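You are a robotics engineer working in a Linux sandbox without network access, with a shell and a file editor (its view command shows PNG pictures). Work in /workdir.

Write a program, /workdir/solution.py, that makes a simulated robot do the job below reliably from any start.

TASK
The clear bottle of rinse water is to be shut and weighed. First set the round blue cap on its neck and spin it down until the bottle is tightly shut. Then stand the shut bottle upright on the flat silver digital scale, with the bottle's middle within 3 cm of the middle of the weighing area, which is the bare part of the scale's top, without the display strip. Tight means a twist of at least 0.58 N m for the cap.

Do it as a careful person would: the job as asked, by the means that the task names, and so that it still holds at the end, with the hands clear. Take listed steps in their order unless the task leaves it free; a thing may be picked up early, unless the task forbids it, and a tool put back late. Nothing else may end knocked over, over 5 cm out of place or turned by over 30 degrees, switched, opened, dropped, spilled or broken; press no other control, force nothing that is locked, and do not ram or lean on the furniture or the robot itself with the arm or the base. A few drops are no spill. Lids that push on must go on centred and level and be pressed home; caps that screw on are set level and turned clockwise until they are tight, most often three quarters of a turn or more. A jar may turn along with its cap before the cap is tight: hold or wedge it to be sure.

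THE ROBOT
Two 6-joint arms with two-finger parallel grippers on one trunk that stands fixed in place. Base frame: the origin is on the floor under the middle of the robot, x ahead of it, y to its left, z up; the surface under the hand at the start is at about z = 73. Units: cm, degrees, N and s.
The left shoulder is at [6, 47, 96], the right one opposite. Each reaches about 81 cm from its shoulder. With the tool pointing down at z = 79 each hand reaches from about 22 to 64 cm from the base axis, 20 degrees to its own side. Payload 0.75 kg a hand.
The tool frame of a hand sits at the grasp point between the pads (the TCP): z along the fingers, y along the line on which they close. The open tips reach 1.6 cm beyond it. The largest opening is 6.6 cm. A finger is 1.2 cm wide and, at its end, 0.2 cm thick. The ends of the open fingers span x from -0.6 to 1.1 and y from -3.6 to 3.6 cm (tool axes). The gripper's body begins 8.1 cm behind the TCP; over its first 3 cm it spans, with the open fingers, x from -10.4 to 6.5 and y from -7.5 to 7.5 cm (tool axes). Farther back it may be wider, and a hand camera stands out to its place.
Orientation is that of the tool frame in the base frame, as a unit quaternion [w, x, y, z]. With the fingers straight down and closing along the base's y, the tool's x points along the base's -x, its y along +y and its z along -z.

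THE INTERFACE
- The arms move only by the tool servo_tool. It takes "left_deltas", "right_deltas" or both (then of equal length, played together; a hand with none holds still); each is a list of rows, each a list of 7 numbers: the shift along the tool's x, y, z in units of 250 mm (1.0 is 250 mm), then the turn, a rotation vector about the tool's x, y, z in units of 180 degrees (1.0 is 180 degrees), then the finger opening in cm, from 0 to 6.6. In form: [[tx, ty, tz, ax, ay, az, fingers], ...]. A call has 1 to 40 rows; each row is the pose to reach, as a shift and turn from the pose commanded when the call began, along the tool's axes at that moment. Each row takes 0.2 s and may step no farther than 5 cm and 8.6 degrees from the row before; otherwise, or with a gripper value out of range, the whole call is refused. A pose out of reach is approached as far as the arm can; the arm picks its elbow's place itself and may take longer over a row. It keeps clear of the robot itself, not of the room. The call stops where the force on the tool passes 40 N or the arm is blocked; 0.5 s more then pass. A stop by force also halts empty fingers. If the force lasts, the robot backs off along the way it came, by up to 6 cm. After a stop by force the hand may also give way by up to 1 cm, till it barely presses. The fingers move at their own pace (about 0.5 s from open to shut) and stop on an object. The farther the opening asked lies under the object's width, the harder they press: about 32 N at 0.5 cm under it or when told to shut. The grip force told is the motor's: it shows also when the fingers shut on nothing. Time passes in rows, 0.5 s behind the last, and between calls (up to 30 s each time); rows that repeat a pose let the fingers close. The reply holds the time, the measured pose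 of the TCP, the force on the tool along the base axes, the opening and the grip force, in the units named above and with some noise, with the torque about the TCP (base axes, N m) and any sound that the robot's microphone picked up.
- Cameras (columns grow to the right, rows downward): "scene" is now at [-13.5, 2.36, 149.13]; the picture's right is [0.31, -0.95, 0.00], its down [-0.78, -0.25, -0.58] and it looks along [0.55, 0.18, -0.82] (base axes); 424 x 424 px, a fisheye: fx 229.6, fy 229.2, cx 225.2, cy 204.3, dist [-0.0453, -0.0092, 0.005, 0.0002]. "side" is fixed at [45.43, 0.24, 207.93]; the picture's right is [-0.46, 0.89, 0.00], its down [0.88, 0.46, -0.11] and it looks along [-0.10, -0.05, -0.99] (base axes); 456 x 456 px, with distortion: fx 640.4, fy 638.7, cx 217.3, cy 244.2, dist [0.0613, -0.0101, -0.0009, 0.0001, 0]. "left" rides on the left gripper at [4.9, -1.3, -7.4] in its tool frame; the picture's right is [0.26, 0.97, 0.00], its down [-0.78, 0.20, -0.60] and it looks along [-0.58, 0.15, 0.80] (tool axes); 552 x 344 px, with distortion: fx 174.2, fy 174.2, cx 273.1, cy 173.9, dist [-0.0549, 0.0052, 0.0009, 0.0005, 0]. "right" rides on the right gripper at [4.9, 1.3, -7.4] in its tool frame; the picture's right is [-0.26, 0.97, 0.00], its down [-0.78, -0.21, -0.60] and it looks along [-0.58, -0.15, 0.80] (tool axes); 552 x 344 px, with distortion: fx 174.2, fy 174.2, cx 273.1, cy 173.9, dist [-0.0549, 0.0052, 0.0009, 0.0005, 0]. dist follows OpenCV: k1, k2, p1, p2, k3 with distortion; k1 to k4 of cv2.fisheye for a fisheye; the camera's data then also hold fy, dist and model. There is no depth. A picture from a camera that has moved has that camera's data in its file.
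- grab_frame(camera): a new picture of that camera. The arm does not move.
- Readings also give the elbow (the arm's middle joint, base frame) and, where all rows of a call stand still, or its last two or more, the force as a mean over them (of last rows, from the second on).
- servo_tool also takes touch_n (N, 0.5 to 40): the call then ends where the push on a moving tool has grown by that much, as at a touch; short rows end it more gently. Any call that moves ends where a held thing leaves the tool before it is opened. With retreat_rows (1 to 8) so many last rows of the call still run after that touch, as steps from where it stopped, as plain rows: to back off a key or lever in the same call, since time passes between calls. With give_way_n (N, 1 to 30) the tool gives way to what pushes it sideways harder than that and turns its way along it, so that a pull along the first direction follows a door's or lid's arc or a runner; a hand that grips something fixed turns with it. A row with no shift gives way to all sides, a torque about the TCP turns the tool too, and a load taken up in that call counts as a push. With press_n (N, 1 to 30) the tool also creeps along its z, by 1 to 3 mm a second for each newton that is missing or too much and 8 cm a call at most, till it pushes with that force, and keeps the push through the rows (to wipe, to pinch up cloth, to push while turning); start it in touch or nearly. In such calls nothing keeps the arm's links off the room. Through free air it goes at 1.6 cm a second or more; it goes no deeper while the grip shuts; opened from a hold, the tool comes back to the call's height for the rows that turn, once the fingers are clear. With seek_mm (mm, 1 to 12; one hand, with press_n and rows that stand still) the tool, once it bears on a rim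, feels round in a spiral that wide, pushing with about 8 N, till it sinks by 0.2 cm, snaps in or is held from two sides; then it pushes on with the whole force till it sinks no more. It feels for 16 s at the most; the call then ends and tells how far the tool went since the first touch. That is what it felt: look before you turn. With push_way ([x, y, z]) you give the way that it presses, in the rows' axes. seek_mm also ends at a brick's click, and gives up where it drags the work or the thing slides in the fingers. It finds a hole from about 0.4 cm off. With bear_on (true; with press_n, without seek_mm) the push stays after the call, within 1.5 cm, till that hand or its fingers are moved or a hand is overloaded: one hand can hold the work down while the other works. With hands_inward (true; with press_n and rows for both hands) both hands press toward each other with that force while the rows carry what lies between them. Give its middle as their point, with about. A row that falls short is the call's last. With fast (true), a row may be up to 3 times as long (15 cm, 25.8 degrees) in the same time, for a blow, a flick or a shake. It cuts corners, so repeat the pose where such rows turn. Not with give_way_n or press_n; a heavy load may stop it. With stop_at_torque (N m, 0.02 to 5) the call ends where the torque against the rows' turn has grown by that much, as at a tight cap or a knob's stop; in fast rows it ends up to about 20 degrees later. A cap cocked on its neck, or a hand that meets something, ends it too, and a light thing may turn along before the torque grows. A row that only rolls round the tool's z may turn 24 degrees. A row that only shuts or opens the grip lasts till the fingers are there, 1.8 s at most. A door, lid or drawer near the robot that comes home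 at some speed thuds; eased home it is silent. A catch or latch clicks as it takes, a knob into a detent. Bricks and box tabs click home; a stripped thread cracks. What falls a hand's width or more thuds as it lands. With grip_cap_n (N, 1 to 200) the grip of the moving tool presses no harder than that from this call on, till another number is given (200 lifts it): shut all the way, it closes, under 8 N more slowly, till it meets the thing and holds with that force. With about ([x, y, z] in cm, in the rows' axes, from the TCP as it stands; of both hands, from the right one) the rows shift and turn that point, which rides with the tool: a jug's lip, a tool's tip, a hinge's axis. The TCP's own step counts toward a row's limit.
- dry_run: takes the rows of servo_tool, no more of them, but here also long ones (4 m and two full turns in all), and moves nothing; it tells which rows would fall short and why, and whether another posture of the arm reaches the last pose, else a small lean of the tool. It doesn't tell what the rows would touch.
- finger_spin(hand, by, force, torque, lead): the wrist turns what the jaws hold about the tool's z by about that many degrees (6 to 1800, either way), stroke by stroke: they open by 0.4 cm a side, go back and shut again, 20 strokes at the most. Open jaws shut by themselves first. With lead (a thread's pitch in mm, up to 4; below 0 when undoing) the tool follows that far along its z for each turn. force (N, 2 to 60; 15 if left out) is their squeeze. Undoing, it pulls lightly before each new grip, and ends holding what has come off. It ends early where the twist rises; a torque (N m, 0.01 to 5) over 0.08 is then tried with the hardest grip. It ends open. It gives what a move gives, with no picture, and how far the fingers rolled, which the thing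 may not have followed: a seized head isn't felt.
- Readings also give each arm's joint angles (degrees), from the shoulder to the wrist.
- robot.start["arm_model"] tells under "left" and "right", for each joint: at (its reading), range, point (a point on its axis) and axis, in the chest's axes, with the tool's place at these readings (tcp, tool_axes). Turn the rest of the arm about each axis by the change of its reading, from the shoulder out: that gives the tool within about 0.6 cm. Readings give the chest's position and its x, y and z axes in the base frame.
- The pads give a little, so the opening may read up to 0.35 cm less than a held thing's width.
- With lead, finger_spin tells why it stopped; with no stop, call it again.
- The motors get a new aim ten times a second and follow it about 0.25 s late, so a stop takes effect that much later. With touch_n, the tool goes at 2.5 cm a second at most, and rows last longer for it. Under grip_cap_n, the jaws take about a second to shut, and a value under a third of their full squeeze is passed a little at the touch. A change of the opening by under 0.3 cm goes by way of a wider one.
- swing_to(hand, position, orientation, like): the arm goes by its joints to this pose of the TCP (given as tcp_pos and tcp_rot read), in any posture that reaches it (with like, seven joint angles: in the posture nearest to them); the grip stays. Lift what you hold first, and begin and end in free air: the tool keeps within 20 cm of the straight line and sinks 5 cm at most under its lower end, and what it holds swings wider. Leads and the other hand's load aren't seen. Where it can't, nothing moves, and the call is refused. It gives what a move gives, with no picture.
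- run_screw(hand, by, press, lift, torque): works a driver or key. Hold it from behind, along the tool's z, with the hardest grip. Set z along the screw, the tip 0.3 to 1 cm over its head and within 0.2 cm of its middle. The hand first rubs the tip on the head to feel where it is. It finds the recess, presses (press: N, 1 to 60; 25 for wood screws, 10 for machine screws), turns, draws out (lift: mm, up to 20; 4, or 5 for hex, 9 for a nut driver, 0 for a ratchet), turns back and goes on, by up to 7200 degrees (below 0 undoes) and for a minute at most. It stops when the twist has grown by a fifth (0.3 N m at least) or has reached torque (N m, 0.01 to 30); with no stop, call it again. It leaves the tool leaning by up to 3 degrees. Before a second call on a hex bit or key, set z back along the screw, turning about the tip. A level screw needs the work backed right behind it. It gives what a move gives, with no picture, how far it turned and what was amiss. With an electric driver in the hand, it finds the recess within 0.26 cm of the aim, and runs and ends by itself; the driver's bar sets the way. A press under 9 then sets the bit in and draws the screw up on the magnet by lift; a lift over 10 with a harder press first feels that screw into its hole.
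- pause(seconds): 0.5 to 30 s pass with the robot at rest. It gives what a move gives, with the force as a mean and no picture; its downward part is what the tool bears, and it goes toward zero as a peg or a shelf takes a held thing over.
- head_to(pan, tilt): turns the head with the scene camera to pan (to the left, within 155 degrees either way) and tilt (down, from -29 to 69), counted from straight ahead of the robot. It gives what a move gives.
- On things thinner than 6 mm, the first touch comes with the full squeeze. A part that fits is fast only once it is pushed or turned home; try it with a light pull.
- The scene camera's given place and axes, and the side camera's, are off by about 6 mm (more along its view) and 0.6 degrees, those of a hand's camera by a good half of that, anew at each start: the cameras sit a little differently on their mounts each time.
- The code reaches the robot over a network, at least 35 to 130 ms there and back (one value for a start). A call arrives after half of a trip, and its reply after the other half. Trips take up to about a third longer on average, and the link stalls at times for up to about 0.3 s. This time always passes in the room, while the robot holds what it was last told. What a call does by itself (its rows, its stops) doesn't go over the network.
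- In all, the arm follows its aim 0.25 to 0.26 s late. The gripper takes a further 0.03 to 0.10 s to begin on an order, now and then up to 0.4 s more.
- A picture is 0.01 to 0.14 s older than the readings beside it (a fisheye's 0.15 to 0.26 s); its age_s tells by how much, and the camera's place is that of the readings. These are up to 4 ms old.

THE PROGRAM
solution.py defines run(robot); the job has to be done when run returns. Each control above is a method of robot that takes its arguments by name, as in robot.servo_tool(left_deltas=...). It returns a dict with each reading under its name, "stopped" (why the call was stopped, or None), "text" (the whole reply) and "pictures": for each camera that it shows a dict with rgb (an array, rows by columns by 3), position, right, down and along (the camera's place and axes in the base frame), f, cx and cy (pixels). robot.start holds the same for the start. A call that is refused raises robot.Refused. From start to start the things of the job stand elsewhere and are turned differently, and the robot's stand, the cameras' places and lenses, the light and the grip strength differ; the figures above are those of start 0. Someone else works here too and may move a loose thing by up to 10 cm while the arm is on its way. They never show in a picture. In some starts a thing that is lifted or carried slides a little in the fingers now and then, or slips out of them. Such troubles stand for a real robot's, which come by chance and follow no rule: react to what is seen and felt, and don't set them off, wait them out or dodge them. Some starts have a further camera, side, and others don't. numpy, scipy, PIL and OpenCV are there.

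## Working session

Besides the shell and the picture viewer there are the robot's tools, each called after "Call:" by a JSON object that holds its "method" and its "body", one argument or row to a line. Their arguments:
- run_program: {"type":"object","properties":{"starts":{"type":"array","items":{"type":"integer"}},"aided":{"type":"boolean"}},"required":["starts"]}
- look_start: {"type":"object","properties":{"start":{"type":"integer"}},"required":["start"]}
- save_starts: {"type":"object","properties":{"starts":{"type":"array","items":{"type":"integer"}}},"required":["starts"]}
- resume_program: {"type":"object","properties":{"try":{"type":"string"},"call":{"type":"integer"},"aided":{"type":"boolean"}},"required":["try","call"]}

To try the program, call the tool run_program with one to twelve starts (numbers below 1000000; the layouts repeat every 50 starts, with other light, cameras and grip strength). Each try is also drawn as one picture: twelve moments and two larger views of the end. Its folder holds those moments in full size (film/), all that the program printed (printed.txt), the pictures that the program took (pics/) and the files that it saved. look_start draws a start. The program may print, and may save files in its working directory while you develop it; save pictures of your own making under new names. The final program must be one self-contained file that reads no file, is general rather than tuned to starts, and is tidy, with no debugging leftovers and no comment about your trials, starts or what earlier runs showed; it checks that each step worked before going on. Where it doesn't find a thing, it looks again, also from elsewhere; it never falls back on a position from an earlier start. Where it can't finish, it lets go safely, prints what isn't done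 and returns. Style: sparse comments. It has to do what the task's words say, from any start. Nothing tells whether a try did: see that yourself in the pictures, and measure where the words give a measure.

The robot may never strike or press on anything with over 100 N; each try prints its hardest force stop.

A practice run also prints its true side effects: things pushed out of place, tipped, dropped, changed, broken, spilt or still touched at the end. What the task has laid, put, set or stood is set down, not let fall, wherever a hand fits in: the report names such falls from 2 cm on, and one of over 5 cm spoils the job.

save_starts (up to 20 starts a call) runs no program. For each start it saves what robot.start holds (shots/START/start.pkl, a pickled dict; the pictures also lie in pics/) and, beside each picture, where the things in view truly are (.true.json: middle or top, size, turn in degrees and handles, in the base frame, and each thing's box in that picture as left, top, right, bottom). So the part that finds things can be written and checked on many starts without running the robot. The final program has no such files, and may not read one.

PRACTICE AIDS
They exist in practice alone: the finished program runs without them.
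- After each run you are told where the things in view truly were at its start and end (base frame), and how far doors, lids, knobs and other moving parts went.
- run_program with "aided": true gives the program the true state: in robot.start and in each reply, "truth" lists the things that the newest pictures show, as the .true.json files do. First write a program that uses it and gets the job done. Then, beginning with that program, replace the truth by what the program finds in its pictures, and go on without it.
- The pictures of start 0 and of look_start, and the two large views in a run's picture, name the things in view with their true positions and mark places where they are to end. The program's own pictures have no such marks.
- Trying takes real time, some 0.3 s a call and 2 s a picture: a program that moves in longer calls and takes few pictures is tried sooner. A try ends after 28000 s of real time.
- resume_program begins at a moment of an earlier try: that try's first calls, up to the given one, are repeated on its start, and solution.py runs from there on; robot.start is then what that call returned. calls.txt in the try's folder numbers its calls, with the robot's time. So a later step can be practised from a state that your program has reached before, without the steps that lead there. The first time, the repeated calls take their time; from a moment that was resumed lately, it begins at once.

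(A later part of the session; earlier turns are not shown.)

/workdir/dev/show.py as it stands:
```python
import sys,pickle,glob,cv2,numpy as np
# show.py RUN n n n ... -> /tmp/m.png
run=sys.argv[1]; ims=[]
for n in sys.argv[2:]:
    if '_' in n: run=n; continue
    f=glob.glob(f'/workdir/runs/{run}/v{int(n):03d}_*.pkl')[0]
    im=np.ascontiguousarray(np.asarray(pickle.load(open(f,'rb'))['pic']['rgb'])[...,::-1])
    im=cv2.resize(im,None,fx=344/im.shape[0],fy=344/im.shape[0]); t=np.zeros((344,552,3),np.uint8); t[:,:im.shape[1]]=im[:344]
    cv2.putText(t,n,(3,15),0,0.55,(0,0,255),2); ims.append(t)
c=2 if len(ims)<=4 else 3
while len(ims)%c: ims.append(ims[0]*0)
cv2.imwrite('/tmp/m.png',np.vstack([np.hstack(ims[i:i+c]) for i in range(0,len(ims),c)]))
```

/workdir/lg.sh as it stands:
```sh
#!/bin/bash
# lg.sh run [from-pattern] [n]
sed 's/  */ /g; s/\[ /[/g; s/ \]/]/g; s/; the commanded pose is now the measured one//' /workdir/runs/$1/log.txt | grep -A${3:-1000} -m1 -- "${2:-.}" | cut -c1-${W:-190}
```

Call:
{"method": "run_program", "body": {
  "starts": [6,9,10,11,12,13,14,15,16,17,19,20],
  "aided": true
}}

```text
start 6: the program ran to its end; ended at 229 s after 140 calls; force stops 0; side effects: none; picture: runs/021_start6/film.png
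truly, at the start (base frame, cm): lab bottle middle [44.1, 5.0, 79.8], turned -98.0 degrees; digital scale pan top [39.3, -22.0, 74.8], turned -90.0 degrees; digital scale middle [37.5, -22.0, 73.9], turned -90.0 degrees; digital scale tare button middle [28.9, -27.5, 74.9], slid to -0.0 (shut 0.0, open 0.2); glass tube middle [55.0, -11.8, 78.8], turned -90.0 degrees; cap middle [34.0, 18.0, 74.3], turned -90.0 degrees; glass tube middle [55.0, -4.6, 78.8], turned -90.0 degrees; blue tube stand middle [55.0, -12.0, 75.5], turned -90.0 degrees; glass tube middle [70.3, 15.2, 101.0], turned -90.0 degrees; glass tube middle [70.5, -15.7, 95.5], turned -90.0 degrees; glass tube middle [70.3, 12.4, 101.0], turned -90.0 degrees; glass tube middle [70.5, -12.8, 95.5], turned -90.0 degrees; glass tube middle [70.5, -18.5, 95.5], turned -90.0 degrees; glass tube middle [70.5, -10.0, 95.5], turned -90.0 degrees; glass tube middle [70.3, 9.5, 101.0], turned -90.0 degrees; glass tube middle [70.5, -21.3, 95.5], turned -90.0 degrees
truly, at the end (base frame, cm): lab bottle middle [39.1, -21.7, 81.6], turned -115.0 degrees; digital scale pan top [39.3, -22.0, 74.8], turned -90.0 degrees; cap middle [39.1, -21.7, 87.7], turned -113.0 degrees; digital scale tare button middle [28.9, -27.5, 74.9], slid to -0.0 (shut 0.0, open 0.2); digital scale middle [37.5, -22.0, 73.9], turned -90.0 degrees; reject pot middle [56.5, -36.0, 77.3], turned -90.0 degrees; reset button middle [55.0, -50.0, 79.8], slid to -0.0 (shut 0.0, open 0.4); lint-free wipe middle [57.5, 33.7, 73.1], its own corners [[50.2, 41.6, 73.1], [49.8, 26.9, 73.2], [64.5, 26.1, 73.1], [64.9, 40.8, 73.1]], 100% lying open; feed button middle [55.0, -56.0, 79.8], slid to -0.0 (shut 0.0, open 0.4); pipette comb middle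 [55.0, 59.0, 81.5], turned -90.0 degrees; glass tube middle [70.5, -27.0, 95.5], turned -90.0 degrees; glass tube middle [55.0, -11.8, 78.8], turned -90.0 degrees; glass tube middle [70.5, -24.2, 95.5], turned -90.0 degrees; glass tube middle [70.5, -21.3, 95.5], turned -90.0 degrees; swap button middle [55.0, -62.0, 79.8], slid to -0.0 (shut 0.0, open 0.4); glass tube middle [73.6, -27.0, 95.5], turned -90.0 degrees
truly, parts that move: digital scale tare button slides from 0 (shut) to 2 (open) mm: -0 at the start, -0 to -0 on the way, -0 at the end; reset button slides from 0 (shut) to 4 (open) mm: -0 at the start, -0 to -0 on the way, -0 at the end; feed button slides from 0 (shut) to 4 (open) mm: -0 at the start, -0 to -0 on the way, -0 at the end; main switch turns from 0 (shut) to 90 (open) degrees: 90 at the start, 90 to 90 on the way, 90 at the end; swap button slides from 0 (shut) to 4 (open) mm: -0 at the start, -0 to -0 on the way, -0 at the end; far left machine door turns from 0 (shut) to 100 (open) degrees: 0 at the start, 0 to 0 on the way, 0 at the end

start 9: the program ran to its end; ended at 235 s after 150 calls; force stops 0; side effects: none; picture: runs/021_start9/film.png
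truly, at the start (base frame, cm): lab bottle middle [35.2, 0.9, 79.8], turned 151.0 degrees; digital scale pan top [48.5, -16.0, 74.8], turned -90.0 degrees; cap middle [39.0, 18.0, 74.3], turned -90.0 degrees; digital scale tare button middle [38.1, -21.5, 74.9], slid to -0.0 (shut 0.0, open 0.2); digital scale middle [46.7, -16.0, 73.9], turned -90.0 degrees; glass tube middle [64.2, 1.4, 78.8], turned -90.0 degrees; hex key middle [63.2, 15.0, 73.2], turned -70.0 degrees; glass tube middle [64.2, -5.8, 78.8], turned -90.0 degrees; glass tube middle [75.3, 15.2, 101.0], turned -90.0 degrees; glass tube middle [75.3, 12.4, 101.0], turned -90.0 degrees; glass tube middle [75.3, 9.5, 101.0], turned -90.0 degrees; glass tube middle [75.3, 6.7, 101.0], turned -90.0 degrees; glass tube middle [75.3, 3.8, 101.0], turned -90.0 degrees; lint-free wipe middle [62.5, 33.7, 73.1], its own corners [[55.2, 41.6, 73.1], [54.8, 26.8, 73.2], [69.5, 26.1, 73.1], [69.9, 40.8, 73.1]], 100% lying open; glass tube middle [75.3, 1.0, 101.0], turned -90.0 degrees
truly, at the end (base frame, cm): lab bottle middle [48.3, -15.8, 81.6], turned 131.0 degrees; digital scale pan top [48.5, -16.0, 74.8], turned -90.0 degrees; cap middle [48.3, -15.8, 87.7], turned -112.0 degrees; digital scale tare button middle [38.1, -21.5, 74.9], slid to -0.0 (shut 0.0, open 0.2); digital scale middle [46.7, -16.0, 73.9], turned -90.0 degrees; lint-free wipe middle [62.5, 33.7, 73.1], its own corners [[55.2, 41.6, 73.1], [54.8, 26.8, 73.2], [69.5, 26.1, 73.1], [69.9, 40.8, 73.1]], 100% lying open; reject pot middle [65.7, -30.0, 77.3], turned -90.0 degrees; pipette comb middle [60.0, 59.0, 81.5], turned -90.0 degrees; main switch middle [68.2, -50.5, 80.4], turned to 90.0 degrees (shut 0.0, open 90.0); glass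 tube middle [75.5, -27.0, 95.5], turned -90.0 degrees; glass tube middle [75.5, -24.2, 95.5], turned -90.0 degrees; glass tube middle [75.5, -21.4, 95.5], turned -90.0 degrees; hex key middle [63.2, 15.0, 73.2], turned -70.0 degrees; glass tube middle [75.5, -18.5, 95.5], turned -90.0 degrees; glass tube middle [78.5, -27.0, 95.5], turned -90.0 degrees; glass tube middle [78.6, -24.2, 95.5], turned -90.0 degrees
truly, parts that move: digital scale tare button slides from 0 (shut) to 2 (open) mm: -0 at the start, -0 to -0 on the way, -0 at the end; main switch turns from 0 (shut) to 90 (open) degrees: 90 at the start, 90 to 90 on the way, 90 at the end; middle left machine door turns from 0 (shut) to 100 (open) degrees: 0 at the start, 0 to 0 on the way, 0 at the end; far left machine door turns from 0 (shut) to 100 (open) degrees: 0 at the start, 0 to 0 on the way, 0 at the end; reset button slides from 0 (shut) to 4 (open) mm: -0 at the start, -0 to -0 on the way, -0 at the end

start 10: the program ran to its end; ended at 296 s after 204 calls; force stops 1, the hardest at 40 N; side effects: none; picture: runs/021_start10/film.png
truly, at the start (base frame, cm): lab bottle middle [39.9, 3.9, 79.8], turned -50.0 degrees; digital scale pan top [49.3, -19.5, 74.8], turned -90.0 degrees; cap middle [44.0, 18.0, 74.3], turned -90.0 degrees; hex key middle [64.0, 11.5, 73.2], turned -70.0 degrees; glass tube middle [65.0, -2.1, 78.8], turned -90.0 degrees; digital scale tare button middle [38.9, -25.0, 74.9], slid to -0.0 (shut 0.0, open 0.2); digital scale middle [47.5, -19.5, 73.9], turned -90.0 degrees; glass tube middle [65.0, -9.3, 78.8], turned -90.0 degrees; lint-free wipe middle [67.5, 33.7, 73.1], its own corners [[60.2, 41.6, 73.1], [59.8, 26.8, 73.2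], [74.5, 26.1, 73.1], [74.9, 40.8, 73.1]], 100% lying open; glass tube middle [80.3, 15.2, 101.0], turned -90.0 degrees; glass tube middle [80.3, 12.4, 101.0], turned -90.0 degrees; glass tube middle [80.3, 9.5, 101.0], turned -90.0 degrees; glass tube middle [80.3, 6.7, 101.0], turned -90.0 degrees; blue tube stand middle [65.0, -9.5, 75.5], turned -90.0 degrees; glass tube middle [80.3, 3.8, 101.0], turned -90.0 degrees; glass tube middle [80.3, 1.0, 101.0], turned -90.0 degrees
truly, at the end (base frame, cm): lab bottle middle [49.6, -20.0, 81.6], turned -77.0 degrees; digital scale pan top [49.4, -20.2, 74.8], turned -91.0 degrees; cap middle [49.6, -20.0, 87.7], turned -132.0 degrees; digital scale tare button middle [38.9, -25.5, 74.9], slid to -0.0 (shut 0.0, open 0.2); digital scale middle [47.6, -20.2, 73.9], turned -91.0 degrees; reject pot middle [66.5, -33.5, 77.3], turned -90.0 degrees; lint-free wipe middle [67.5, 33.7, 73.1], its own corners [[60.2, 41.6, 73.1], [59.8, 26.8, 73.2], [74.5, 26.1, 73.1], [74.9, 40.8, 73.1]], 100% lying open; pipette comb middle [65.0, 59.0, 81.5], turned -90.0 degrees; main switch middle [73.2, -50.5, 80.4], turned to 90.0 degrees (shut 0.0, open 90.0); glass tube middle [65.0, -9.3, 78.8], turned -90.0 degrees; hex key middle [64.0, 11.5, 73.2], turned -70.0 degrees; glass tube middle [80.5, -27.0, 95.5], turned -90.0 degrees; glass tube middle [80.5, -24.2, 95.5], turned -90.0 degrees; blue tube stand middle [65.0, -9.5, 75.5], turned -90.0 degrees
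truly, parts that move: digital scale tare button slides from 0 (shut) to 2 (open) mm: -0 at the start, -0 to -0 on the way, -0 at the end; feed button slides from 0 (shut) to 4 (open) mm: -0 at the start, -0 to -0 on the way, -0 at the end; main switch turns from 0 (shut) to 90 (open) degrees: 90 at the start, 90 to 90 on the way, 90 at the end; middle left machine door turns from 0 (shut) to 100 (open) degrees: 0 at the start, 0 to 0 on the way, 0 at the end; far left machine door turns from 0 (shut) to 100 (open) degrees: 0 at the start, 0 to 0 on the way, 0 at the end; plate carrier turns from 0 (shut) to 180 (open) degrees: 0 at the start, 0 to 0 on the way, 0 at the end; reset button slides from 0 (shut) to 4 (open) mm: -0 at the start, -0 to -0 on the way, -0 at the end; swap button slides from 0 (shut) to 4 (open) mm: -0 at the start, -0 to -0 on the way, -0 at the end
the shut bottle doesn't stay in view

start 11: the program ran to its end; ended at 231 s after 147 calls; force stops 0; side effects: none; picture: runs/021_start11/film.png
truly, at the start (base frame, cm): lab bottle middle [43.2, 0.7, 79.8], turned -22.0 degrees; digital scale pan top [44.3, -24.6, 74.8], turned -90.0 degrees; cap middle [39.0, 13.0, 74.3], turned -90.0 degrees; digital scale middle [42.5, -24.6, 73.9], turned -90.0 degrees; digital scale tare button middle [33.9, -30.1, 74.9], slid to -0.0 (shut 0.0, open 0.2); glass tube middle [60.0, -14.4, 78.8], turned -90.0 degrees; glass tube middle [60.0, -7.2, 78.8], turned -90.0 degrees; blue tube stand middle [60.0, -14.6, 75.5], turned -90.0 degrees; hex key middle [59.0, 6.4, 73.2], turned -70.0 degrees; lint-free wipe middle [62.5, 28.7, 73.1], its own corners [[55.2, 36.6, 73.1], [54.8, 21.8, 73.2], [69.5, 21.1, 73.1], [69.9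, 35.8, 73.1]], 100% lying open; glass tube middle [75.5, -15.0, 95.5], turned -90.0 degrees; glass tube middle [75.5, -17.8, 95.5], turned -90.0 degrees; glass tube middle [75.3, 10.2, 101.0], turned -90.0 degrees; glass tube middle [75.5, -20.7, 95.5], turned -90.0 degrees; glass tube middle [75.3, 7.4, 101.0], turned -90.0 degrees; glass tube middle [75.5, -23.5, 95.5], turned -90.0 degrees
truly, at the end (base frame, cm): lab bottle middle [44.5, -24.0, 81.6], turned -42.0 degrees; digital scale pan top [44.3, -24.6, 74.8], turned -90.0 degrees; cap middle [44.5, -24.0, 87.7], turned 135.0 degrees; digital scale tare button middle [33.9, -30.1, 74.9], slid to -0.0 (shut 0.0, open 0.2); digital scale middle [42.5, -24.6, 73.9], turned -90.0 degrees; reject pot middle [61.5, -38.6, 77.3], turned -90.0 degrees; pipette comb middle [60.0, 54.0, 81.5], turned -90.0 degrees; glass tube middle [60.0, -14.4, 78.8], turned -90.0 degrees; lint-free wipe middle [62.5, 28.7, 73.1], its own corners [[55.2, 36.6, 73.1], [54.8, 21.8, 73.2], [69.5, 21.1, 73.1], [69.9, 35.8, 73.1]], 100% lying open; blue tube stand middle [60.0, -14.6, 75.5], turned -90.0 degrees; glass tube middle [75.5, -32.0, 95.5], turned -90.0 degrees; glass tube middle [75.5, -29.2, 95.5], turned -90.0 degrees; glass tube middle [75.5, -26.4, 95.5], turned -90.0 degrees; glass tube middle [75.5, -23.5, 95.5], turned -90.0 degrees; main switch middle [68.2, -55.5, 80.4], turned to 90.0 degrees (shut 0.0, open 90.0); glass tube middle [60.0, -7.2, 78.8], turned -90.0 degrees
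truly, parts that move: digital scale tare button slides from 0 (shut) to 2 (open) mm: -0 at the start, -0 to -0 on the way, -0 at the end; main switch turns from 0 (shut) to 90 (open) degrees: 90 at the start, 90 to 90 on the way, 90 at the end; middle left machine door turns from 0 (shut) to 100 (open) degrees: 0 at the start, 0 to 0 on the way, 0 at the end; far left machine door turns from 0 (shut) to 100 (open) degrees: 0 at the start, 0 to 0 on the way, 0 at the end; reset button slides from 0 (shut) to 4 (open) mm: -0 at the start, -0 to -0 on the way, -0 at the end; feed button slides from 0 (shut) to 4 (open) mm: -0 at the start, -0 to -0 on the way, -0 at the end

start 12: the program ran to its end; ended at 219 s after 144 calls; force stops 0; side effects: none; picture: runs/021_start12/film.png
truly, at the start (base frame, cm): lab bottle middle [33.9, -1.2, 79.8], turned -90.0 degrees; digital scale pan top [40.3, -16.0, 74.8], turned -90.0 degrees; cap middle [39.0, 18.0, 74.3], turned -90.0 degrees; digital scale middle [38.5, -16.0, 73.9], turned -90.0 degrees; digital scale tare button middle [29.9, -21.5, 74.9], slid to -0.0 (shut 0.0, open 0.2); glass tube middle [56.0, -5.8, 78.8], turned -90.0 degrees; glass tube middle [56.0, 1.4, 78.8], turned -90.0 degrees; blue tube stand middle [56.0, -6.0, 75.5], turned -90.0 degrees; hex key middle [55.0, 15.0, 73.2], turned -70.0 degrees; reject pot middle [57.5, -30.0, 77.3], turned -90.0 degrees; glass tube middle [75.5, -12.8, 95.5], turned -90.0 degrees; glass tube middle [75.5, -10.0, 95.5], turned -90.0 degrees; glass tube middle [75.5, -15.7, 95.5], turned -90.0 degrees; glass tube middle [75.3, -1.8, 101.0], turned -90.0 degrees; glass tube middle [75.5, -18.5, 95.5], turned -90.0 degrees; glass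 tube middle [75.3, 15.2, 101.0], turned -90.0 degrees
truly, at the end (base frame, cm): lab bottle middle [40.3, -15.5, 81.6], turned -104.0 degrees; digital scale pan top [40.3, -16.0, 74.8], turned -90.0 degrees; cap middle [40.3, -15.5, 87.7], turned -124.0 degrees; digital scale tare button middle [29.9, -21.5, 74.9], slid to -0.0 (shut 0.0, open 0.2); reject pot middle [57.5, -30.0, 77.3], turned -90.0 degrees; digital scale middle [38.5, -16.0, 73.9], turned -90.0 degrees; lint-free wipe middle [62.5, 33.7, 73.1], its own corners [[55.2, 41.6, 73.1], [54.8, 26.9, 73.2], [69.5, 26.1, 73.1], [69.9, 40.8, 73.1]], 100% lying open; pipette comb middle [60.0, 59.0, 81.5], turned -90.0 degrees; hex key middle [55.0, 15.0, 73.2], turned -70.0 degrees; glass tube middle [75.5, -27.0, 95.5], turned -90.0 degrees; glass tube middle [56.0, -5.8, 78.8], turned -90.0 degrees; glass tube middle [75.5, -24.2, 95.5], turned -90.0 degrees; glass tube middle [75.5, -21.3, 95.5], turned -90.0 degrees; glass tube middle [75.5, -18.5, 95.5], turned -90.0 degrees; blue tube stand middle [56.0, -6.0, 75.5], turned -90.0 degrees; glass tube middle [78.6, -27.0, 95.5], turned -90.0 degrees
truly, parts that move: digital scale tare button slides from 0 (shut) to 2 (open) mm: -0 at the start, -0 to -0 on the way, -0 at the end; reset button slides from 0 (shut) to 4 (open) mm: -0 at the start, -0 to -0 on the way, -0 at the end; middle left machine door turns from 0 (shut) to 100 (open) degrees: 0 at the start, 0 to 0 on the way, 0 at the end; far left machine door turns from 0 (shut) to 100 (open) degrees: 0 at the start, 0 to 0 on the way, 0 at the end; main switch turns from 0 (shut) to 90 (open) degrees: 90 at the start, 90 to 90 on the way, 90 at the end

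start 13: the program ran to its end; ended at 308 s after 199 calls; force stops 0; side effects: none; picture: runs/021_start13/film.png
truly, at the start (base frame, cm): lab bottle middle [27.0, 2.4, 79.8], turned 169.0 degrees; digital scale pan top [39.3, -25.3, 74.8], turned -90.0 degrees; cap middle [34.0, 13.0, 74.3], turned -90.0 degrees; digital scale middle [37.5, -25.3, 73.9], turned -90.0 degrees; digital scale tare button middle [28.9, -30.8, 74.9], slid to -0.0 (shut 0.0, open 0.2); glass tube middle [55.0, -15.1, 78.8], turned -90.0 degrees; glass tube middle [55.0, -7.9, 78.8], turned -90.0 degrees; glass tube middle [70.3, -6.8, 101.0], turned -90.0 degrees; glass tube middle [70.5, -17.8, 95.5], turned -90.0 degrees; glass tube middle [70.5, -15.0, 95.5], turned -90.0 degrees; glass tube middle [70.5, -20.7, 95.5], turned -90.0 degrees; glass tube middle [70.3, -4.0, 101.0], turned -90.0 degrees; glass tube middle [70.5, -23.5, 95.5], turned -90.0 degrees; blue tube stand middle [55.0, -15.3, 75.5], turned -90.0 degrees; glass tube middle [70.5, -26.4, 95.5], turned -90.0 degrees; glass tube middle [70.3, -1.1, 101.0], turned -90.0 degrees
truly, at the end (base frame, cm): lab bottle middle [27.0, 2.4, 79.8], turned 169.0 degrees; digital scale pan top [39.3, -25.3, 74.8], turned -90.0 degrees; cap middle [35.9, 29.8, 74.3], turned -67.0 degrees; digital scale tare button middle [28.9, -30.8, 74.9], slid to -0.0 (shut 0.0, open 0.2); digital scale middle [37.5, -25.3, 73.9], turned -90.0 degrees; reject pot middle [56.5, -39.3, 77.3], turned -90.0 degrees; pipette comb middle [55.0, 54.0, 81.5], turned -90.0 degrees; lint-free wipe middle [57.5, 28.7, 73.1], its own corners [[50.2, 36.6, 73.1], [49.8, 21.8, 73.2], [64.5, 21.1, 73.1], [64.9, 35.8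, 73.1]], 100% lying open; glass tube middle [55.0, -15.1, 78.8], turned -90.0 degrees; glass tube middle [70.5, -32.0, 95.5], turned -90.0 degrees; glass tube middle [70.5, -29.2, 95.5], turned -90.0 degrees; glass tube middle [70.5, -26.4, 95.5], turned -90.0 degrees; feed button middle [55.0, -61.0, 79.8], slid to -0.0 (shut 0.0, open 0.4); blue tube stand middle [55.0, -15.3, 75.5], turned -90.0 degrees; glass tube middle [70.5, -23.5, 95.5], turned -90.0 degrees; main switch middle [63.2, -55.5, 80.4], turned to 90.0 degrees (shut 0.0, open 90.0)
truly, parts that move: digital scale tare button slides from 0 (shut) to 2 (open) mm: -0 at the start, -0 to -0 on the way, -0 at the end; main switch turns from 0 (shut) to 90 (open) degrees: 90 at the start, 90 to 90 on the way, 90 at the end; middle left machine door turns from 0 (shut) to 100 (open) degrees: 0 at the start, 0 to 0 on the way, 0 at the end; far left machine door turns from 0 (shut) to 100 (open) degrees: 0 at the start, 0 to 0 on the way, 0 at the end; feed button slides from 0 (shut) to 4 (open) mm: -0 at the start, -0 to -0 on the way, -0 at the end
swing_to was refused: it found no way there; nothing moved
swing_to was refused: it found no way there; nothing moved
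swing_to was refused: it found no way there; nothing moved
swing_to was refused: it found no way there; nothing moved
swing_to was refused: it found no way there; nothing moved
swing_to was refused: it found no way there; nothing moved
Not done: the bottle is neither tightly shut nor on the scale.

start 14: the program ran to its end; ended at 244 s after 151 calls; force stops 0; side effects: none; picture: runs/021_start14/film.png
truly, at the start (base frame, cm): lab bottle middle [41.0, 2.7, 79.8], turned 177.0 degrees; digital scale pan top [49.3, -26.4, 74.8], turned -90.0 degrees; cap middle [44.0, 13.0, 74.3], turned -90.0 degrees; hex key middle [64.0, 4.6, 73.2], turned -70.0 degrees; digital scale tare button middle [38.9, -31.9, 74.9], slid to -0.0 (shut 0.0, open 0.2); glass tube middle [65.0, -9.0, 78.8], turned -90.0 degrees; digital scale middle [47.5, -26.4, 73.9], turned -90.0 degrees; glass tube middle [65.0, -16.2, 78.8], turned -90.0 degrees
truly, at the end (base frame, cm): lab bottle middle [49.1, -26.7, 81.6], turned 150.0 degrees; digital scale pan top [49.3, -26.4, 74.8], turned -90.0 degrees; cap middle [49.1, -26.7, 87.7], turned 66.0 degrees; digital scale tare button middle [38.9, -31.9, 74.9], slid to -0.0 (shut 0.0, open 0.2); digital scale middle [47.5, -26.4, 73.9], turned -90.0 degrees; reject pot middle [66.5, -40.4, 77.3], turned -90.0 degrees; pipette comb middle [65.0, 54.0, 81.5], turned -90.0 degrees; glass tube middle [65.0, -16.2, 78.8], turned -90.0 degrees; lint-free wipe middle [67.5, 28.7, 73.1], its own corners [[60.2, 36.6, 73.1], [59.8, 21.8, 73.2], [74.5, 21.1, 73.1], [74.9, 35.8, 73.1]], 100% lying open; blue tube stand middle [65.0, -16.4, 75.5], turned -90.0 degrees; glass tube middle [65.0, -9.0, 78.8], turned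 -90.0 degrees; glass tube middle [80.5, -32.0, 95.5], turned -90.0 degrees; glass tube middle [80.5, -29.2, 95.5], turned -90.0 degrees; glass tube middle [80.5, -26.4, 95.5], turned -90.0 degrees; glass tube middle [80.5, -23.5, 95.5], turned -90.0 degrees; glass tube middle [80.5, -20.7, 95.5], turned -90.0 degrees
truly, parts that move: digital scale tare button slides from 0 (shut) to 2 (open) mm: -0 at the start, -0 to -0 on the way, -0 at the end; main switch turns from 0 (shut) to 90 (open) degrees: 90 at the start, 90 to 90 on the way, 90 at the end; middle left machine door turns from 0 (shut) to 100 (open) degrees: 0 at the start, 0 to 0 on the way, 0 at the end; far left machine door turns from 0 (shut) to 100 (open) degrees: 0 at the start, 0 to 0 on the way, 0 at the end; plate carrier turns from 0 (shut) to 180 (open) degrees: 0 at the start, 0 to 0 on the way, 0 at the end; reset button slides from 0 (shut) to 4 (open) mm: -0 at the start, -0 to -0 on the way, -0 at the end; feed button slides from 0 (shut) to 4 (open) mm: -0 at the start, -0 to -0 on the way, -0 at the end

start 15: the program ran to its end; ended at 223 s after 143 calls; force stops 0; side effects: none; picture: runs/021_start15/film.png
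truly, at the start (base frame, cm): lab bottle middle [46.8, -8.5, 79.8], turned 51.0 degrees; digital scale pan top [44.3, -23.4, 74.8], turned -90.0 degrees; digital scale tare button middle [33.9, -28.9, 74.9], slid to -0.0 (shut 0.0, open 0.2); digital scale middle [42.5, -23.4, 73.9], turned -90.0 degrees; cap middle [39.0, 18.0, 74.3], turned -90.0 degrees; glass tube middle [60.0, -13.2, 78.8], turned -90.0 degrees; glass tube middle [60.0, -6.0, 78.8], turned -90.0 degrees; blue tube stand middle [60.0, -13.4, 75.5], turned -90.0 degrees; glass tube middle [75.5, -21.4, 95.5], turned -90.0 degrees; glass tube middle [75.5, -18.5, 95.5], turned -90.0 degrees; glass tube middle [75.5, -24.2, 95.5], turned -90.0 degrees; glass tube middle [75.5, -15.7, 95.5], turned -90.0 degrees; glass tube middle [75.5, -27.0, 95.5], turned -90.0 degrees; glass tube middle [75.5, -12.8, 95.5], turned -90.0 degrees; reject pot middle [61.5, -37.4, 77.3], turned -90.0 degrees; glass tube middle [75.5, -10.0, 95.5], turned -90.0 degrees
truly, at the end (base frame, cm): lab bottle middle [44.6, -22.9, 81.6], turned 40.0 degrees; digital scale pan top [44.3, -23.4, 74.8], turned -90.0 degrees; cap middle [44.6, -22.9, 87.7], turned -134.0 degrees; digital scale tare button middle [33.9, -28.9, 74.9], slid to -0.0 (shut 0.0, open 0.2); digital scale middle [42.5, -23.4, 73.9], turned -90.0 degrees; reject pot middle [61.5, -37.4, 77.3], turned -90.0 degrees; lint-free wipe middle [62.5, 33.7, 73.1], its own corners [[55.2, 41.6, 73.1], [54.8, 26.8, 73.2], [69.5, 26.1, 73.1], [69.9, 40.8, 73.1]], 100% lying open; pipette comb middle [60.0, 59.0, 81.5], turned -90.0 degrees; glass tube middle [60.0, -13.2, 78.8], turned -90.0 degrees; main switch middle [68.2, -50.5, 80.4], turned to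 90.0 degrees (shut 0.0, open 90.0); blue tube stand middle [60.0, -13.4, 75.5], turned -90.0 degrees; glass tube middle [75.5, -27.0, 95.5], turned -90.0 degrees; glass tube middle [75.5, -24.2, 95.5], turned -90.0 degrees; glass tube middle [75.5, -21.4, 95.5], turned -90.0 degrees; glass tube middle [60.0, -6.0, 78.8], turned -90.0 degrees; glass tube middle [75.5, -18.5, 95.5], turned -90.0 degrees
truly, parts that move: digital scale tare button slides from 0 (shut) to 2 (open) mm: -0 at the start, -0 to -0 on the way, -0 at the end; main switch turns from 0 (shut) to 90 (open) degrees: 90 at the start, 90 to 90 on the way, 90 at the end; middle left machine door turns from 0 (shut) to 100 (open) degrees: 0 at the start, 0 to 0 on the way, 0 at the end; far left machine door turns from 0 (shut) to 100 (open) degrees: 0 at the start, 0 to 0 on the way, 0 at the end; reset button slides from 0 (shut) to 4 (open) mm: -0 at the start, -0 to -0 on the way, -0 at the end; feed button slides from 0 (shut) to 4 (open) mm: -0 at the start, -0 to -0 on the way, -0 at the end; swap button slides from 0 (shut) to 4 (open) mm: -0 at the start, -0 to -0 on the way, -0 at the end

start 16: the program ran to its end; ended at 273 s after 180 calls; force stops 0; side effects: none; picture: runs/021_start16/film.png
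truly, at the start (base frame, cm): lab bottle middle [46.8, -0.3, 79.8], turned 28.0 degrees; digital scale pan top [44.3, -27.9, 74.8], turned -90.0 degrees; cap middle [39.0, 13.0, 74.3], turned -90.0 degrees; digital scale middle [42.5, -27.9, 73.9], turned -90.0 degrees; digital scale tare button middle [33.9, -33.4, 74.9], slid to -0.0 (shut 0.0, open 0.2); glass tube middle [60.0, -17.7, 78.8], turned -90.0 degrees; glass tube middle [60.0, -10.5, 78.8], turned -90.0 degrees; hex key middle [59.0, 3.1, 73.2], turned -70.0 degrees; blue tube stand middle [60.0, -17.9, 75.5], turned -90.0 degrees; glass tube middle [75.3, 10.2, 101.0], turned -90.0 degrees; lint-free wipe middle [62.5, 28.7, 73.1], its own corners [[55.2, 36.6, 73.1], [54.8, 21.8, 73.2], [69.5, 21.1, 73.1], [69.9, 35.8, 73.1]], 100% lying open; glass tube middle [75.3, 7.4, 101.0], turned -90.0 degrees; glass tube middle [75.3, 4.5, 101.0], turned -90.0 degrees; glass tube middle [75.5, -15.0, 95.5], turned -90.0 degrees; glass tube middle [75.3, 1.7, 101.0], turned -90.0 degrees; glass tube middle [75.5, -17.8, 95.5], turned -90.0 degrees
truly, at the end (base frame, cm): lab bottle middle [44.5, -28.4, 81.6], turned 5.0 degrees; digital scale pan top [44.3, -27.9, 74.8], turned -90.0 degrees; cap middle [44.5, -28.4, 87.7], turned -104.0 degrees; digital scale tare button middle [33.9, -33.4, 74.9], slid to -0.0 (shut 0.0, open 0.2); digital scale middle [42.5, -27.9, 73.9], turned -90.0 degrees; reject pot middle [61.5, -41.9, 77.3], turned -90.0 degrees; pipette comb middle [60.0, 54.0, 81.5], turned -90.0 degrees; glass tube middle [60.0, -17.7, 78.8], turned -90.0 degrees; lint-free wipe middle [62.5, 28.7, 73.1], its own corners [[55.2, 36.6, 73.1], [54.8, 21.8, 73.2], [69.5, 21.1, 73.1],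 [69.9, 35.8, 73.1]], 100% lying open; blue tube stand middle [60.0, -17.9, 75.5], turned -90.0 degrees; feed button middle [60.0, -61.0, 79.8], slid to -0.0 (shut 0.0, open 0.4); glass tube middle [60.0, -10.5, 78.8], turned -90.0 degrees; glass tube middle [75.5, -32.0, 95.5], turned -90.0 degrees; glass tube middle [75.5, -29.2, 95.5], turned -90.0 degrees; glass tube middle [75.5, -26.4, 95.5], turned -90.0 degrees; glass tube middle [75.5, -23.5, 95.5], turned -90.0 degrees
truly, parts that move: digital scale tare button slides from 0 (shut) to 2 (open) mm: -0 at the start, -0 to -0 on the way, -0 at the end; middle left machine door turns from 0 (shut) to 100 (open) degrees: 0 at the start, 0 to 0 on the way, 0 at the end; far left machine door turns from 0 (shut) to 100 (open) degrees: 0 at the start, 0 to 0 on the way, 0 at the end; reset button slides from 0 (shut) to 4 (open) mm: -0 at the start, -0 to -0 on the way, -0 at the end; feed button slides from 0 (shut) to 4 (open) mm: -0 at the start, -0 to -0 on the way, -0 at the end
the right arm stopped in row 3 (right hand): the held thing left the tool; the commanded pose is now the measured one

start 17: the program ran to its end; ended at 278 s after 170 calls; force stops 0; side effects: none; picture: runs/021_start17/film.png
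truly, at the start (base frame, cm): lab bottle middle [40.3, -0.2, 79.8], turned 30.0 degrees; digital scale pan top [55.3, -21.0, 74.8], turned -90.0 degrees; cap middle [44.0, 13.0, 74.3], turned -90.0 degrees; digital scale tare button middle [44.9, -26.5, 74.9], slid to -0.0 (shut 0.0, open 0.2); digital scale middle [53.5, -21.0, 73.9], turned -90.0 degrees; glass tube middle [71.0, -10.8, 78.8], turned -90.0 degrees
truly, at the end (base frame, cm): lab bottle middle [54.6, -21.4, 81.6], turned 11.0 degrees; digital scale pan top [55.3, -21.0, 74.8], turned -90.0 degrees; cap middle [54.6, -21.4, 87.7], turned -118.0 degrees; digital scale tare button middle [44.9, -26.5, 74.9], slid to -0.0 (shut 0.0, open 0.2); digital scale middle [53.5, -21.0, 73.9], turned -90.0 degrees; pipette comb middle [65.0, 54.0, 81.5], turned -90.0 degrees; lint-free wipe middle [67.5, 28.7, 73.1], its own corners [[60.2, 36.6, 73.1], [59.8, 21.8, 73.2], [74.5, 21.1, 73.1], [74.9, 35.8, 73.1]], 100% lying open; reject pot middle [72.5, -35.0, 77.3], turned -90.0 degrees; glass tube middle [80.5, -32.0, 95.5], turned -90.0 degrees; glass tube middle [80.5, -29.2, 95.5], turned -90.0 degrees; glass tube middle [80.5, -26.4, 95.5], turned -90.0 degrees; glass tube middle [80.5, -23.5, 95.5], turned -90.0 degrees
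truly, parts that move: digital scale tare button slides from 0 (shut) to 2 (open) mm: -0 at the start, -0 to -0 on the way, -0 at the end; feed button slides from 0 (shut) to 4 (open) mm: -0 at the start, -0 to -0 on the way, -0 at the end; main switch turns from 0 (shut) to 90 (open) degrees: 90 at the start, 90 to 90 on the way, 90 at the end; middle left machine door turns from 0 (shut) to 100 (open) degrees: 0 at the start, 0 to 0 on the way, 0 at the end; far left machine door turns from 0 (shut) to 100 (open) degrees: 0 at the start, 0 to 0 on the way, 0 at the end; plate carrier turns from 0 (shut) to 180 (open) degrees: 0 at the start, 0 to 0 on the way, 0 at the end; reset button slides from 0 (shut) to 4 (open) mm: -0 at the start, -0 to -0 on the way, -0 at the end
the right arm stopped in row 9 (right hand): the held thing left the tool; the commanded pose is now the measured one

start 19: the program ran to its end; ended at 227 s after 140 calls; force stops 0; side effects: none; picture: runs/021_start19/film.png
truly, at the start (base frame, cm): lab bottle middle [47.3, -5.8, 79.8], turned 65.0 degrees; digital scale pan top [45.3, -21.0, 74.8], turned -90.0 degrees; cap middle [34.0, 13.0, 74.3], turned -90.0 degrees; digital scale tare button middle [34.9, -26.5, 74.9], slid to -0.0 (shut 0.0, open 0.2); digital scale middle [43.5, -21.0, 73.9], turned -90.0 degrees; glass tube middle [70.3, 10.2, 101.0], turned -90.0 degrees; glass tube middle [70.3, 7.4, 101.0], turned -90.0 degrees; glass tube middle [70.3, 4.5, 101.0], turned -90.0 degrees; glass tube middle [70.3, 1.7, 101.0], turned -90.0 degrees; glass tube middle [70.3, -1.1, 101.0], turned -90.0 degrees; glass tube middle [70.3, -6.8, 101.0], turned -90.0 degrees; hex key middle [60.0, 10.0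, 73.2], turned -70.0 degrees; glass tube middle [61.0, -3.6, 78.8], turned -90.0 degrees; glass tube middle [70.5, -15.0, 95.5], turned -90.0 degrees; glass tube middle [61.0, -10.8, 78.8], turned -90.0 degrees; glass tube middle [70.5, -17.8, 95.5], turned -90.0 degrees
truly, at the end (base frame, cm): lab bottle middle [45.1, -20.7, 81.6], turned 54.0 degrees; digital scale pan top [45.3, -21.0, 74.8], turned -90.0 degrees; cap middle [45.1, -20.7, 87.7], turned -130.0 degrees; digital scale tare button middle [34.9, -26.5, 74.9], slid to -0.0 (shut 0.0, open 0.2); digital scale middle [43.5, -21.0, 73.9], turned -90.0 degrees; pipette comb middle [55.0, 54.0, 81.5], turned -90.0 degrees; reset button middle [55.0, -55.0, 79.8], slid to -0.0 (shut 0.0, open 0.4); lint-free wipe middle [57.5, 28.7, 73.1], its own corners [[50.2, 36.6, 73.1], [49.8, 21.8, 73.2], [64.5, 21.1, 73.1], [64.9, 35.8, 73.1]], 100% lying open; reject pot middle [62.5, -35.0, 77.3], turned -90.0 degrees; glass tube middle [70.5, -32.0, 95.5], turned -90.0 degrees; glass tube middle [70.5, -29.2, 95.5], turned -90.0 degrees; glass tube middle [70.5, -26.4, 95.5], turned -90.0 degrees; feed button middle [55.0, -61.0, 79.8], slid to -0.0 (shut 0.0, open 0.4); glass tube middle [70.5, -23.5, 95.5], turned -90.0 degrees; main switch middle [63.2, -55.5, 80.4], turned to 90.0 degrees (shut 0.0, open 90.0); glass tube middle [73.5, -32.0, 95.5], turned -90.0 degrees
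truly, parts that move: digital scale tare button slides from 0 (shut) to 2 (open) mm: -0 at the start, -0 to -0 on the way, -0 at the end; main switch turns from 0 (shut) to 90 (open) degrees: 90 at the start, 90 to 90 on the way, 90 at the end; far left machine door turns from 0 (shut) to 100 (open) degrees: 0 at the start, 0 to 0 on the way, 0 at the end; reset button slides from 0 (shut) to 4 (open) mm: -0 at the start, -0 to -0 on the way, -0 at the end; feed button slides from 0 (shut) to 4 (open) mm: -0 at the start, -0 to -0 on the way, -0 at the end

start 20: the program ran to its end; ended at 213 s after 139 calls; force stops 0; side effects: none; picture: runs/021_start20/film.png
truly, at the start (base frame, cm): lab bottle middle [31.7, -9.6, 79.8], turned -86.0 degrees; digital scale pan top [44.3, -30.4, 74.8], turned -90.0 degrees; cap middle [39.0, 8.0, 74.3], turned -90.0 degrees; digital scale tare button middle [33.9, -35.9, 74.9], slid to -0.0 (shut 0.0, open 0.2); digital scale middle [42.5, -30.4, 73.9], turned -90.0 degrees; hex key middle [59.0, 0.6, 73.2], turned -70.0 degrees; glass tube middle [60.0, -13.0, 78.8], turned -90.0 degrees; glass tube middle [60.0, -20.2, 78.8], turned -90.0 degrees; blue tube stand middle [60.0, -20.4, 75.5], turned -90.0 degrees; glass tube middle [75.3, 2.4, 101.0], turned -90.0 degrees; glass tube middle [75.3, -0.5, 101.0], turned -90.0 degrees; reject pot middle [61.5, -44.4, 77.3], turned -90.0 degrees; glass tube middle [75.3, 5.2, 101.0], turned -90.0 degrees; glass tube middle [75.3, -3.3, 101.0], turned -90.0 degrees; glass tube middle [75.3, -6.2, 101.0], turned -90.0 degrees; glass tube middle [75.5, -28.5, 95.5], turned -90.0 degrees
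truly, at the end (base frame, cm): lab bottle middle [44.4, -30.7, 81.6], turned -119.0 degrees; digital scale pan top [44.3, -30.4, 74.8], turned -90.0 degrees; cap middle [44.4, -30.7, 87.7], turned -129.0 degrees; digital scale tare button middle [33.9, -35.9, 74.9], slid to -0.0 (shut 0.0, open 0.2); digital scale middle [42.5, -30.4, 73.9], turned -90.0 degrees; pipette comb middle [60.0, 49.0, 81.5], turned -90.0 degrees; glass tube middle [60.0, -20.2, 78.8], turned -90.0 degrees; reject pot middle [61.5, -44.4, 77.3], turned -90.0 degrees; blue tube stand middle [60.0, -20.4, 75.5], turned -90.0 degrees; glass tube middle [60.0, -13.0, 78.8], turned -90.0 degrees; reset button middle [60.0, -60.0, 79.8], slid to -0.0 (shut 0.0, open 0.4); lint-free wipe middle [62.5, 23.7, 73.1], its own corners [[55.2, 31.6, 73.1], [54.8, 16.8, 73.2], [69.5, 16.1, 73.1], [69.9, 30.8, 73.1]], 100% lying open; glass tube middle [75.5, -37.0, 95.5], turned -90.0 degrees; glass tube middle [75.5, -34.2, 95.5], turned -90.0 degrees; glass tube middle [75.5, -31.4, 95.5], turned -90.0 degrees; glass tube middle [75.5, -28.5, 95.5], turned -90.0 degrees
truly, parts that move: digital scale tare button slides from 0 (shut) to 2 (open) mm: -0 at the start, -0 to -0 on the way, -0 at the end; middle left machine door turns from 0 (shut) to 100 (open) degrees: 0 at the start, 0 to 0 on the way, 0 at the end; far left machine door turns from 0 (shut) to 100 (open) degrees: 0 at the start, 0 to 0 on the way, 0 at the end; reset button slides from 0 (shut) to 4 (open) mm: -0 at the start, -0 to -0 on the way, -0 at the end
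```

```bash
cd /workdir; python3 rep.py 021
```

```text
== 021_start6 hold 6.58 32.3; on 86.5; 413.9 [0. 0.55 0.74 0.82 0.94 1.07] rw 6.54 off centre [-1. -0.28 12.9] [-0.09 0.04 12.9]
== 021_start9 hold 6.56 30.1; on 86.55; 411.4 [0. 0.53 0.62 0.74 0.87 0.93 0.9 0.84 0.77 0.59 0.89 1.08] rw 6.52 off centre [-0.9 -0.04 12.9] [-0.09 0.24 12.9]
== 021_start10 hold 6.57 26.1; on 86.6; 429.0 [0. 0.62 0.72 0.95 1.] rw 6.57; FSTOP#143; SWING#149; MISS shut #154; MISS shut #158; MISS shut #162; MISS shut #166; 
   !! #168 pic right T[51.8, -17.5, 87.7] y-130. the shut bottle doesn't stay in view ['T[51.8, -17.5, 87.7] y-130.0 t0 T[51.8, -17.5, 81.6] y-75.0 t0']
   ; MISS shut #177; MISS shut #181 off centre [0.22 0.48 12.9] [0.71 -0.02 12.9]
== 021_start11 hold 6.57 32.6; tilt -9.89; on 87.12; 524.1 [0. 0.59 0.67 0.81 0.83 0.9 1.01] rw 6.55 off centre [0.41 -0.57 12.9] [0.25 0.5 12.9]
== 021_start12 hold 6.57 28.0; on 86.37; 431.3 [0. 0.47 0.63 0.7 0.77 0.83 0.97 1.04] rw 6.57 off centre [-0.21 0.66 12.9] [-0.15 0.58 12.9]
== 021_start13 SWINGTROUBLE; 
   !!  #26 t42.8 r [25.43 -3.12 85.97] j6 -2.6 F swing_to was refused: it found no way there; nothing moved ['T[35.7, 29.9, 76.7] y-70.0 t1 T[27.0, 2.4, 79.8] y169.0 t0']
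   ; SWINGTROUBLE; 
   !!  #58 t93.0 r [25.36 -3.25 86.05] j6 -2.4 F swing_to was refused: it found no way there; nothing moved ['T[35.7, 29.7, 76.8] y-69.0 t0 T[27.0, 2.4, 79.8] y169.0 t0']
   ; SWINGTROUBLE; 
   !!  #89 t141.8 r [25.11 -3.18 86.1] j6 -2.6 F swing_to was refused: it found no way there; nothing moved ['T[35.8, 29.8, 76.8] y-68.0 t1 T[27.0, 2.4, 79.8] y169.0 t0']
   ; SWINGTROUBLE; 
   !!  #119 t190.2 r [25.13 -3.19 86.07] j6 -2.7 swing_to was refused: it found no way there; nothing moved ['T[35.7, 30.2, 76.6] y-67.0 t0 T[27.0, 2.4, 79.8] y169.0 t0']
   ; SWINGTROUBLE; 
   !!  #150 t240.4 r [24.96 -3.44 86.08] j6 -2.7 swing_to was refused: it found no way there; nothing moved ['T[36.1, 29.7, 76.9] y-68.0 t1 T[27.0, 2.4, 79.8] y169.0 t0']
   ; SWINGTROUBLE; 
   !!  #181 t291.4 r [25.14 -3.4 86.01] j6 -2.7  swing_to was refused: it found no way there; nothing moved ['T[35.8, 29.9, 76.7] y-67.0 t0 T[27.0, 2.4, 79.8] y169.0 t0']
     Not done: the bottle is neither tightly shut nor on the scale.

== 021_start14 hold 6.55 32.1; on 86.45; 522.2 [0. 0.5 0.63 0.73 0.64 0.67 0.73 0.85 0.95 1.05] rw 6.51 off centre [-1.03 -1.62 12.9] [0.28 -0.61 12.9]
== 021_start15 hold 6.55 32.7; on 86.43; 428.0 [0. 0.53 0.71 0.87 0.97 1.03] rw 6.53 off centre [0.93 -0.52 12.9] [0.65 0.24 12.9]
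== 021_start16 SLIP#33; 
   !!  #33 t47.5 r [46.65 -0.5 88.79] j6 -1.7 F  the right arm stopped in row 3 (right hand): the held thing left the tool; the commanded pose is now t ['T[42.1, 29.8, 77.0] y-70.0 t1 T[46.7, -0.3, 79.8] y30.0 t0']
   ; hold 6.56 32.1; tilt -7.98; on 86.74; 411.3 [0. 0.5 0.63 0.71 0.8 0.9 1.] rw 6.52 off centre [-1.12 -0.61 12.9] [0.67 -0.84 12.9]
== 021_start17 SLIP#35; 
   !!  #35 t52.3 r [40.14 8.49 89.56] j6 -1.8 F  the right arm stopped in row 9 (right hand): the held thing left the tool; the commanded pose is now t ['T[44.9, 30.5, 76.7] y-74.0 t0 T[39.9, 9.6, 79.8] y41.0 t0']
   ; hold 6.57 31.5; on 86.46; 430.8 [0. 0.7 0.81 0.89 0.91 1.] rw 6.54 off centre [-0.39 -0.9 12.9] [-0.15 -0.63 12.9]
== 021_start19 hold 6.55 28.4; on 86.49; 427.4 [0. 0.56 0.62 0.77 0.88 0.89 1.09] rw 6.52 off centre [0.78 0.26 12.9] [0.06 0.23 12.9]
== 021_start20 hold 6.55 31.5; tilt 6.75; on 86.81; 416.4 [0. 0.62 0.72 0.85 0.99 1.07] rw 6.55 off centre [-0.44 -1. 12.9] [0.43 -0.55 12.9]
```

```bash
cd /workdir; W=420 ./lg.sh 021_start13 . 400 | sed -n '/#23 /,/#29 /p'; grep front runs/021_start13/log.txt; W=330 ./lg.sh 021_start10 . 600 | sed -n '/margins/,/#155 /p' | tail -34 | grep -v "^see\|^note"; python3 dev/show.py 021_start13 29 28 021_start10 154 158
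```

```text
 #23 t38.3 r [27.25 2.08 91.94] j6 -3.0 F [1.0, 4.2, 7.6] Mz 0.05 w 6.6 0.1 | 4.59 0.0 -6.9 
move right [27.2 2.1 91.97] err [0.04 -0.02 -0.02] [-0.06 -0.1 -0.21] slack 11.66
#24 pic right T[35.7, 29.9, 76.6] y-70.0 t1 T[27.0, 2.4, 79.8] y169.0 t0
see open bottle [27.54 1.91 86.65] (np.float32(0.9944215), np.float64(0.9583333333333334))
note right open bottle raw [27.54 1.91 86.65] now [27.5 1.93 86.62] [27.51 1.94 86.6] T[27.0, 2.4, 79.8] y169.0 t0 [0.55 -0. 0.27 -2.74 -1.01 2.83] [-0.29 0.31 0.25 0.11 -0.03 0.03]
 #25 t41.7 r [25.02 -4.47 88.66] j6 -2.8 F [1.8, 6.3, 6.3] Mz -0.06 w 6.6 0.1 | 4.59 0.07 -7.3 
move right [24.73 -4.49 88.5] err [0.29 0.02 0.16] [-0.11 -0.08 -0.38] slack 33.08
 #26 t42.8 r [25.43 -3.12 85.97] j6 -2.6 F [-2.9, -7.9, 11.8] Mz -0.07 w 6.6 0.2 | 4.59 -0.03 -7.6 right hand out of reach, approached as far as the arm can: row 2 (row 2: the arm would meet the robot's body; short by 0.4 cm and 0.0 degrees)
TROUBLE swing_to was refused: it found no way there; nothing moved
#27 pic left T[35.7, 29.9, 76.7] y-70.0 t1 T[27.0, 2.4, 79.8] y169.0 t0
#28 pic right T[35.7, 29.9, 76.7] y-70.0 t1 T[27.0, 2.4, 79.8] y169.0 t0
#29 pic scene T[35.7, 29.9, 76.7] y-70.0 t1 T[27.0, 2.4, 79.8] y169.0 t0
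front 24.5
 #186 t270.6 r [51.71 -17.31 91.11] j6 2.2 F [3.8, 2.4, 6.2] Mz 0.0 w 6.6 0.1 | 6.54 0.01 -0.6 stops so far: 1, the hardest at 40 N
move right [51.77 -17.23 91.17] err [-0.06 -0.08 -0.05] [-0.1 0.06 0.2] slack 10.84
 #187 t272.4 r [51.71 -17.36 87.94] j6 2.5 F [1.8, 0.5, 5.7] Mz -0.02 w 6.6 0.1 | 6.54 0.01 0.0 stops so far: 1, the hardest at 40 N
 #188 t273.6 r [51.66 -17.32 87.86] j6 2.6 F [-10.3, -6.7, -0.3] Mz 0.02 w 6.6 0.0 | 6.54 0.03 -0.9 stops so far: 1, the hardest at 40 N
 #189 t274.8 r [51.72 -17.15 88.04] j6 2.4 F [-3.6, -2.3, -1.8] Mz 0.0 w 6.6 0.0 | 6.54 0.0 -0.7 stops so far: 1, the hardest at 40 N
move right [51.77 -17.23 88.17] err [-0.05 0.08 -0.13] [0.12 0.14 0.04] slack 11.59
 #190 t276.3 r [51.74 -17.14 88.06] j6 2.2 F [-0.6, 0.1, -0.8] Mz -0.03 w 4.46 26.7 | 6.54 0.01 -0.2 stops so far: 1, the hardest at 40 N
 #191 t277.9 r [51.79 -17.1 89.02] j6 2.2 F [-2.0, -0.8, -13.8] Mz 0.01 w 4.46 26.8 | 6.54 0.01 -1.1 stops so far: 1, the hardest at 40 N
move right [51.74 -17.14 89.26] err [0.05 0.04 -0.24] [-0.22 0.31 0.1] slack 11.31
 #192 t279.5 r [49.37 -19.78 89.7] j6 2.1 F [18.9, 12.3, -6.7] Mz 0.06 w 4.46 26.5 | 6.54 0.03 -1.7 stops so far: 1, the hardest at 40 N
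move right [49.15 -19.82 89.26] err [0.22 0.04 0.44] [-0.03 -0.33 0.03] slack 14.82
#193 pic scene T[49.4, -20.1, 89.3] y-131.0 t0 T[49.4, -20.1, 83.3] y-76.0 t0
scale [49.21 -20.47 74.8] 0.9 T[49.4, -20.2, 74.8] y-91.0 tNone
#194 pic right T[49.4, -20.1, 89.3] y-131.0 t0 T[49.4, -20.1, 83.3] y-76.0 t0
 #195 t283.3 r [49.34 -19.73 88.2] j6 2.6 F [2.0, 0.6, 2.7] Mz -0.03 w 4.46 27.2 | 6.54 0.01 0.2 stops so far: 1, the hardest at 40 N
move right [49.31 -19.71 87.86] err [0.03 -0.02 0.33] [0.37 -0.37 -0.36] slack 15.06
 #196 t285.1 r [49.32 -19.74 88.15] j6 2.4 F [2.3, 1.3, 1.4] Mz -0.01 w 6.57 0.1 | 6.54 0.02 -0.2 stops so far: 1, the hardest at 40 N
 #197 t286.8 r [49.43 -19.77 92.62] j6 2.7 F [-2.6, -1.1, -10.6] Mz 0.04 w 6.57 0.0 | 6.54 -0.01 -0.1 stops so far: 1, the hardest at 40 N
move right [49.32 -19.74 92.15] err [0.11 -0.02 0.47] [0.45 -0.81 -0.22] slack 14.06
 #198 t287.6 r [48.21 -20.47 95.31] j6 2.6 F [16.3, 8.9, -0.6] Mz 0.01 w 6.57 0.1 | 6.54 0.04 -0.1 stops so far: 1, the hardest at 40 N
move right [48.13 -20.51 94.6] err [0.08 0.04 0.71] [0.46 -0.81 -0.17] slack 14.54
 #199 t289.6 r [37.99 -36.15 97.23] j6 2.1 F [14.2, 5.6, -0.6] Mz -0.04 w 6.57 0.0 | 6.54 -0.01 -0.1 stops so far: 1, the hardest at 40 N
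move right [38. -36.18 96.6] err [-0.01 0.02 0.63] [0.59 -1.11 0.35] slack 22.55
#200 pic scene T[49.6, -20.0, 87.7] y-132.0 t0 T[49.6, -20.0, 81.6] y-77.0 t0
scale [49.21 -20.09 74.8] 1.01 T[49.4, -20.2, 74.8] y-91.0 tNone
 #201 t292.4 r [48.91 -20.61 99.96] j6 2.2 F [-20.0, -12.8, -8.3] Mz 0.02 w 6.57 0.0 | 6.54 0.02 -0.5 stops so far: 1, the hardest at 40 N
move right [49.03 -20.66 99.65] err [-0.12 0.05 0.31] [-0.11 -0.41 0.36] slack 6.48
#202 pic right T[49.6, -20.0, 87.7] y-132.0 t0 T[49.6, -20.0, 81.6] y-77.0 t0
off centre [0.22 0.48 12.9] [0.71 -0.02 12.9]
 #203 t295.4 r [37.99 -36.2 97.11] j6 1.8 F [15.2, 5.4, 3.4] Mz 0.02 w 6.57 0.0 | 6.54 0.0 0.6 stops so far: 1, the hardest at 40 N
move right [38. -36.18 96.6] err [-0.01 -0.03 0.51] [0.49 -0.54 0.36] slack 22.55
#204 pic scene T[49.6, -20.0, 87.7] y-132.0 t0 T[49.6, -20.0, 81.6] y-77.0 t0
```

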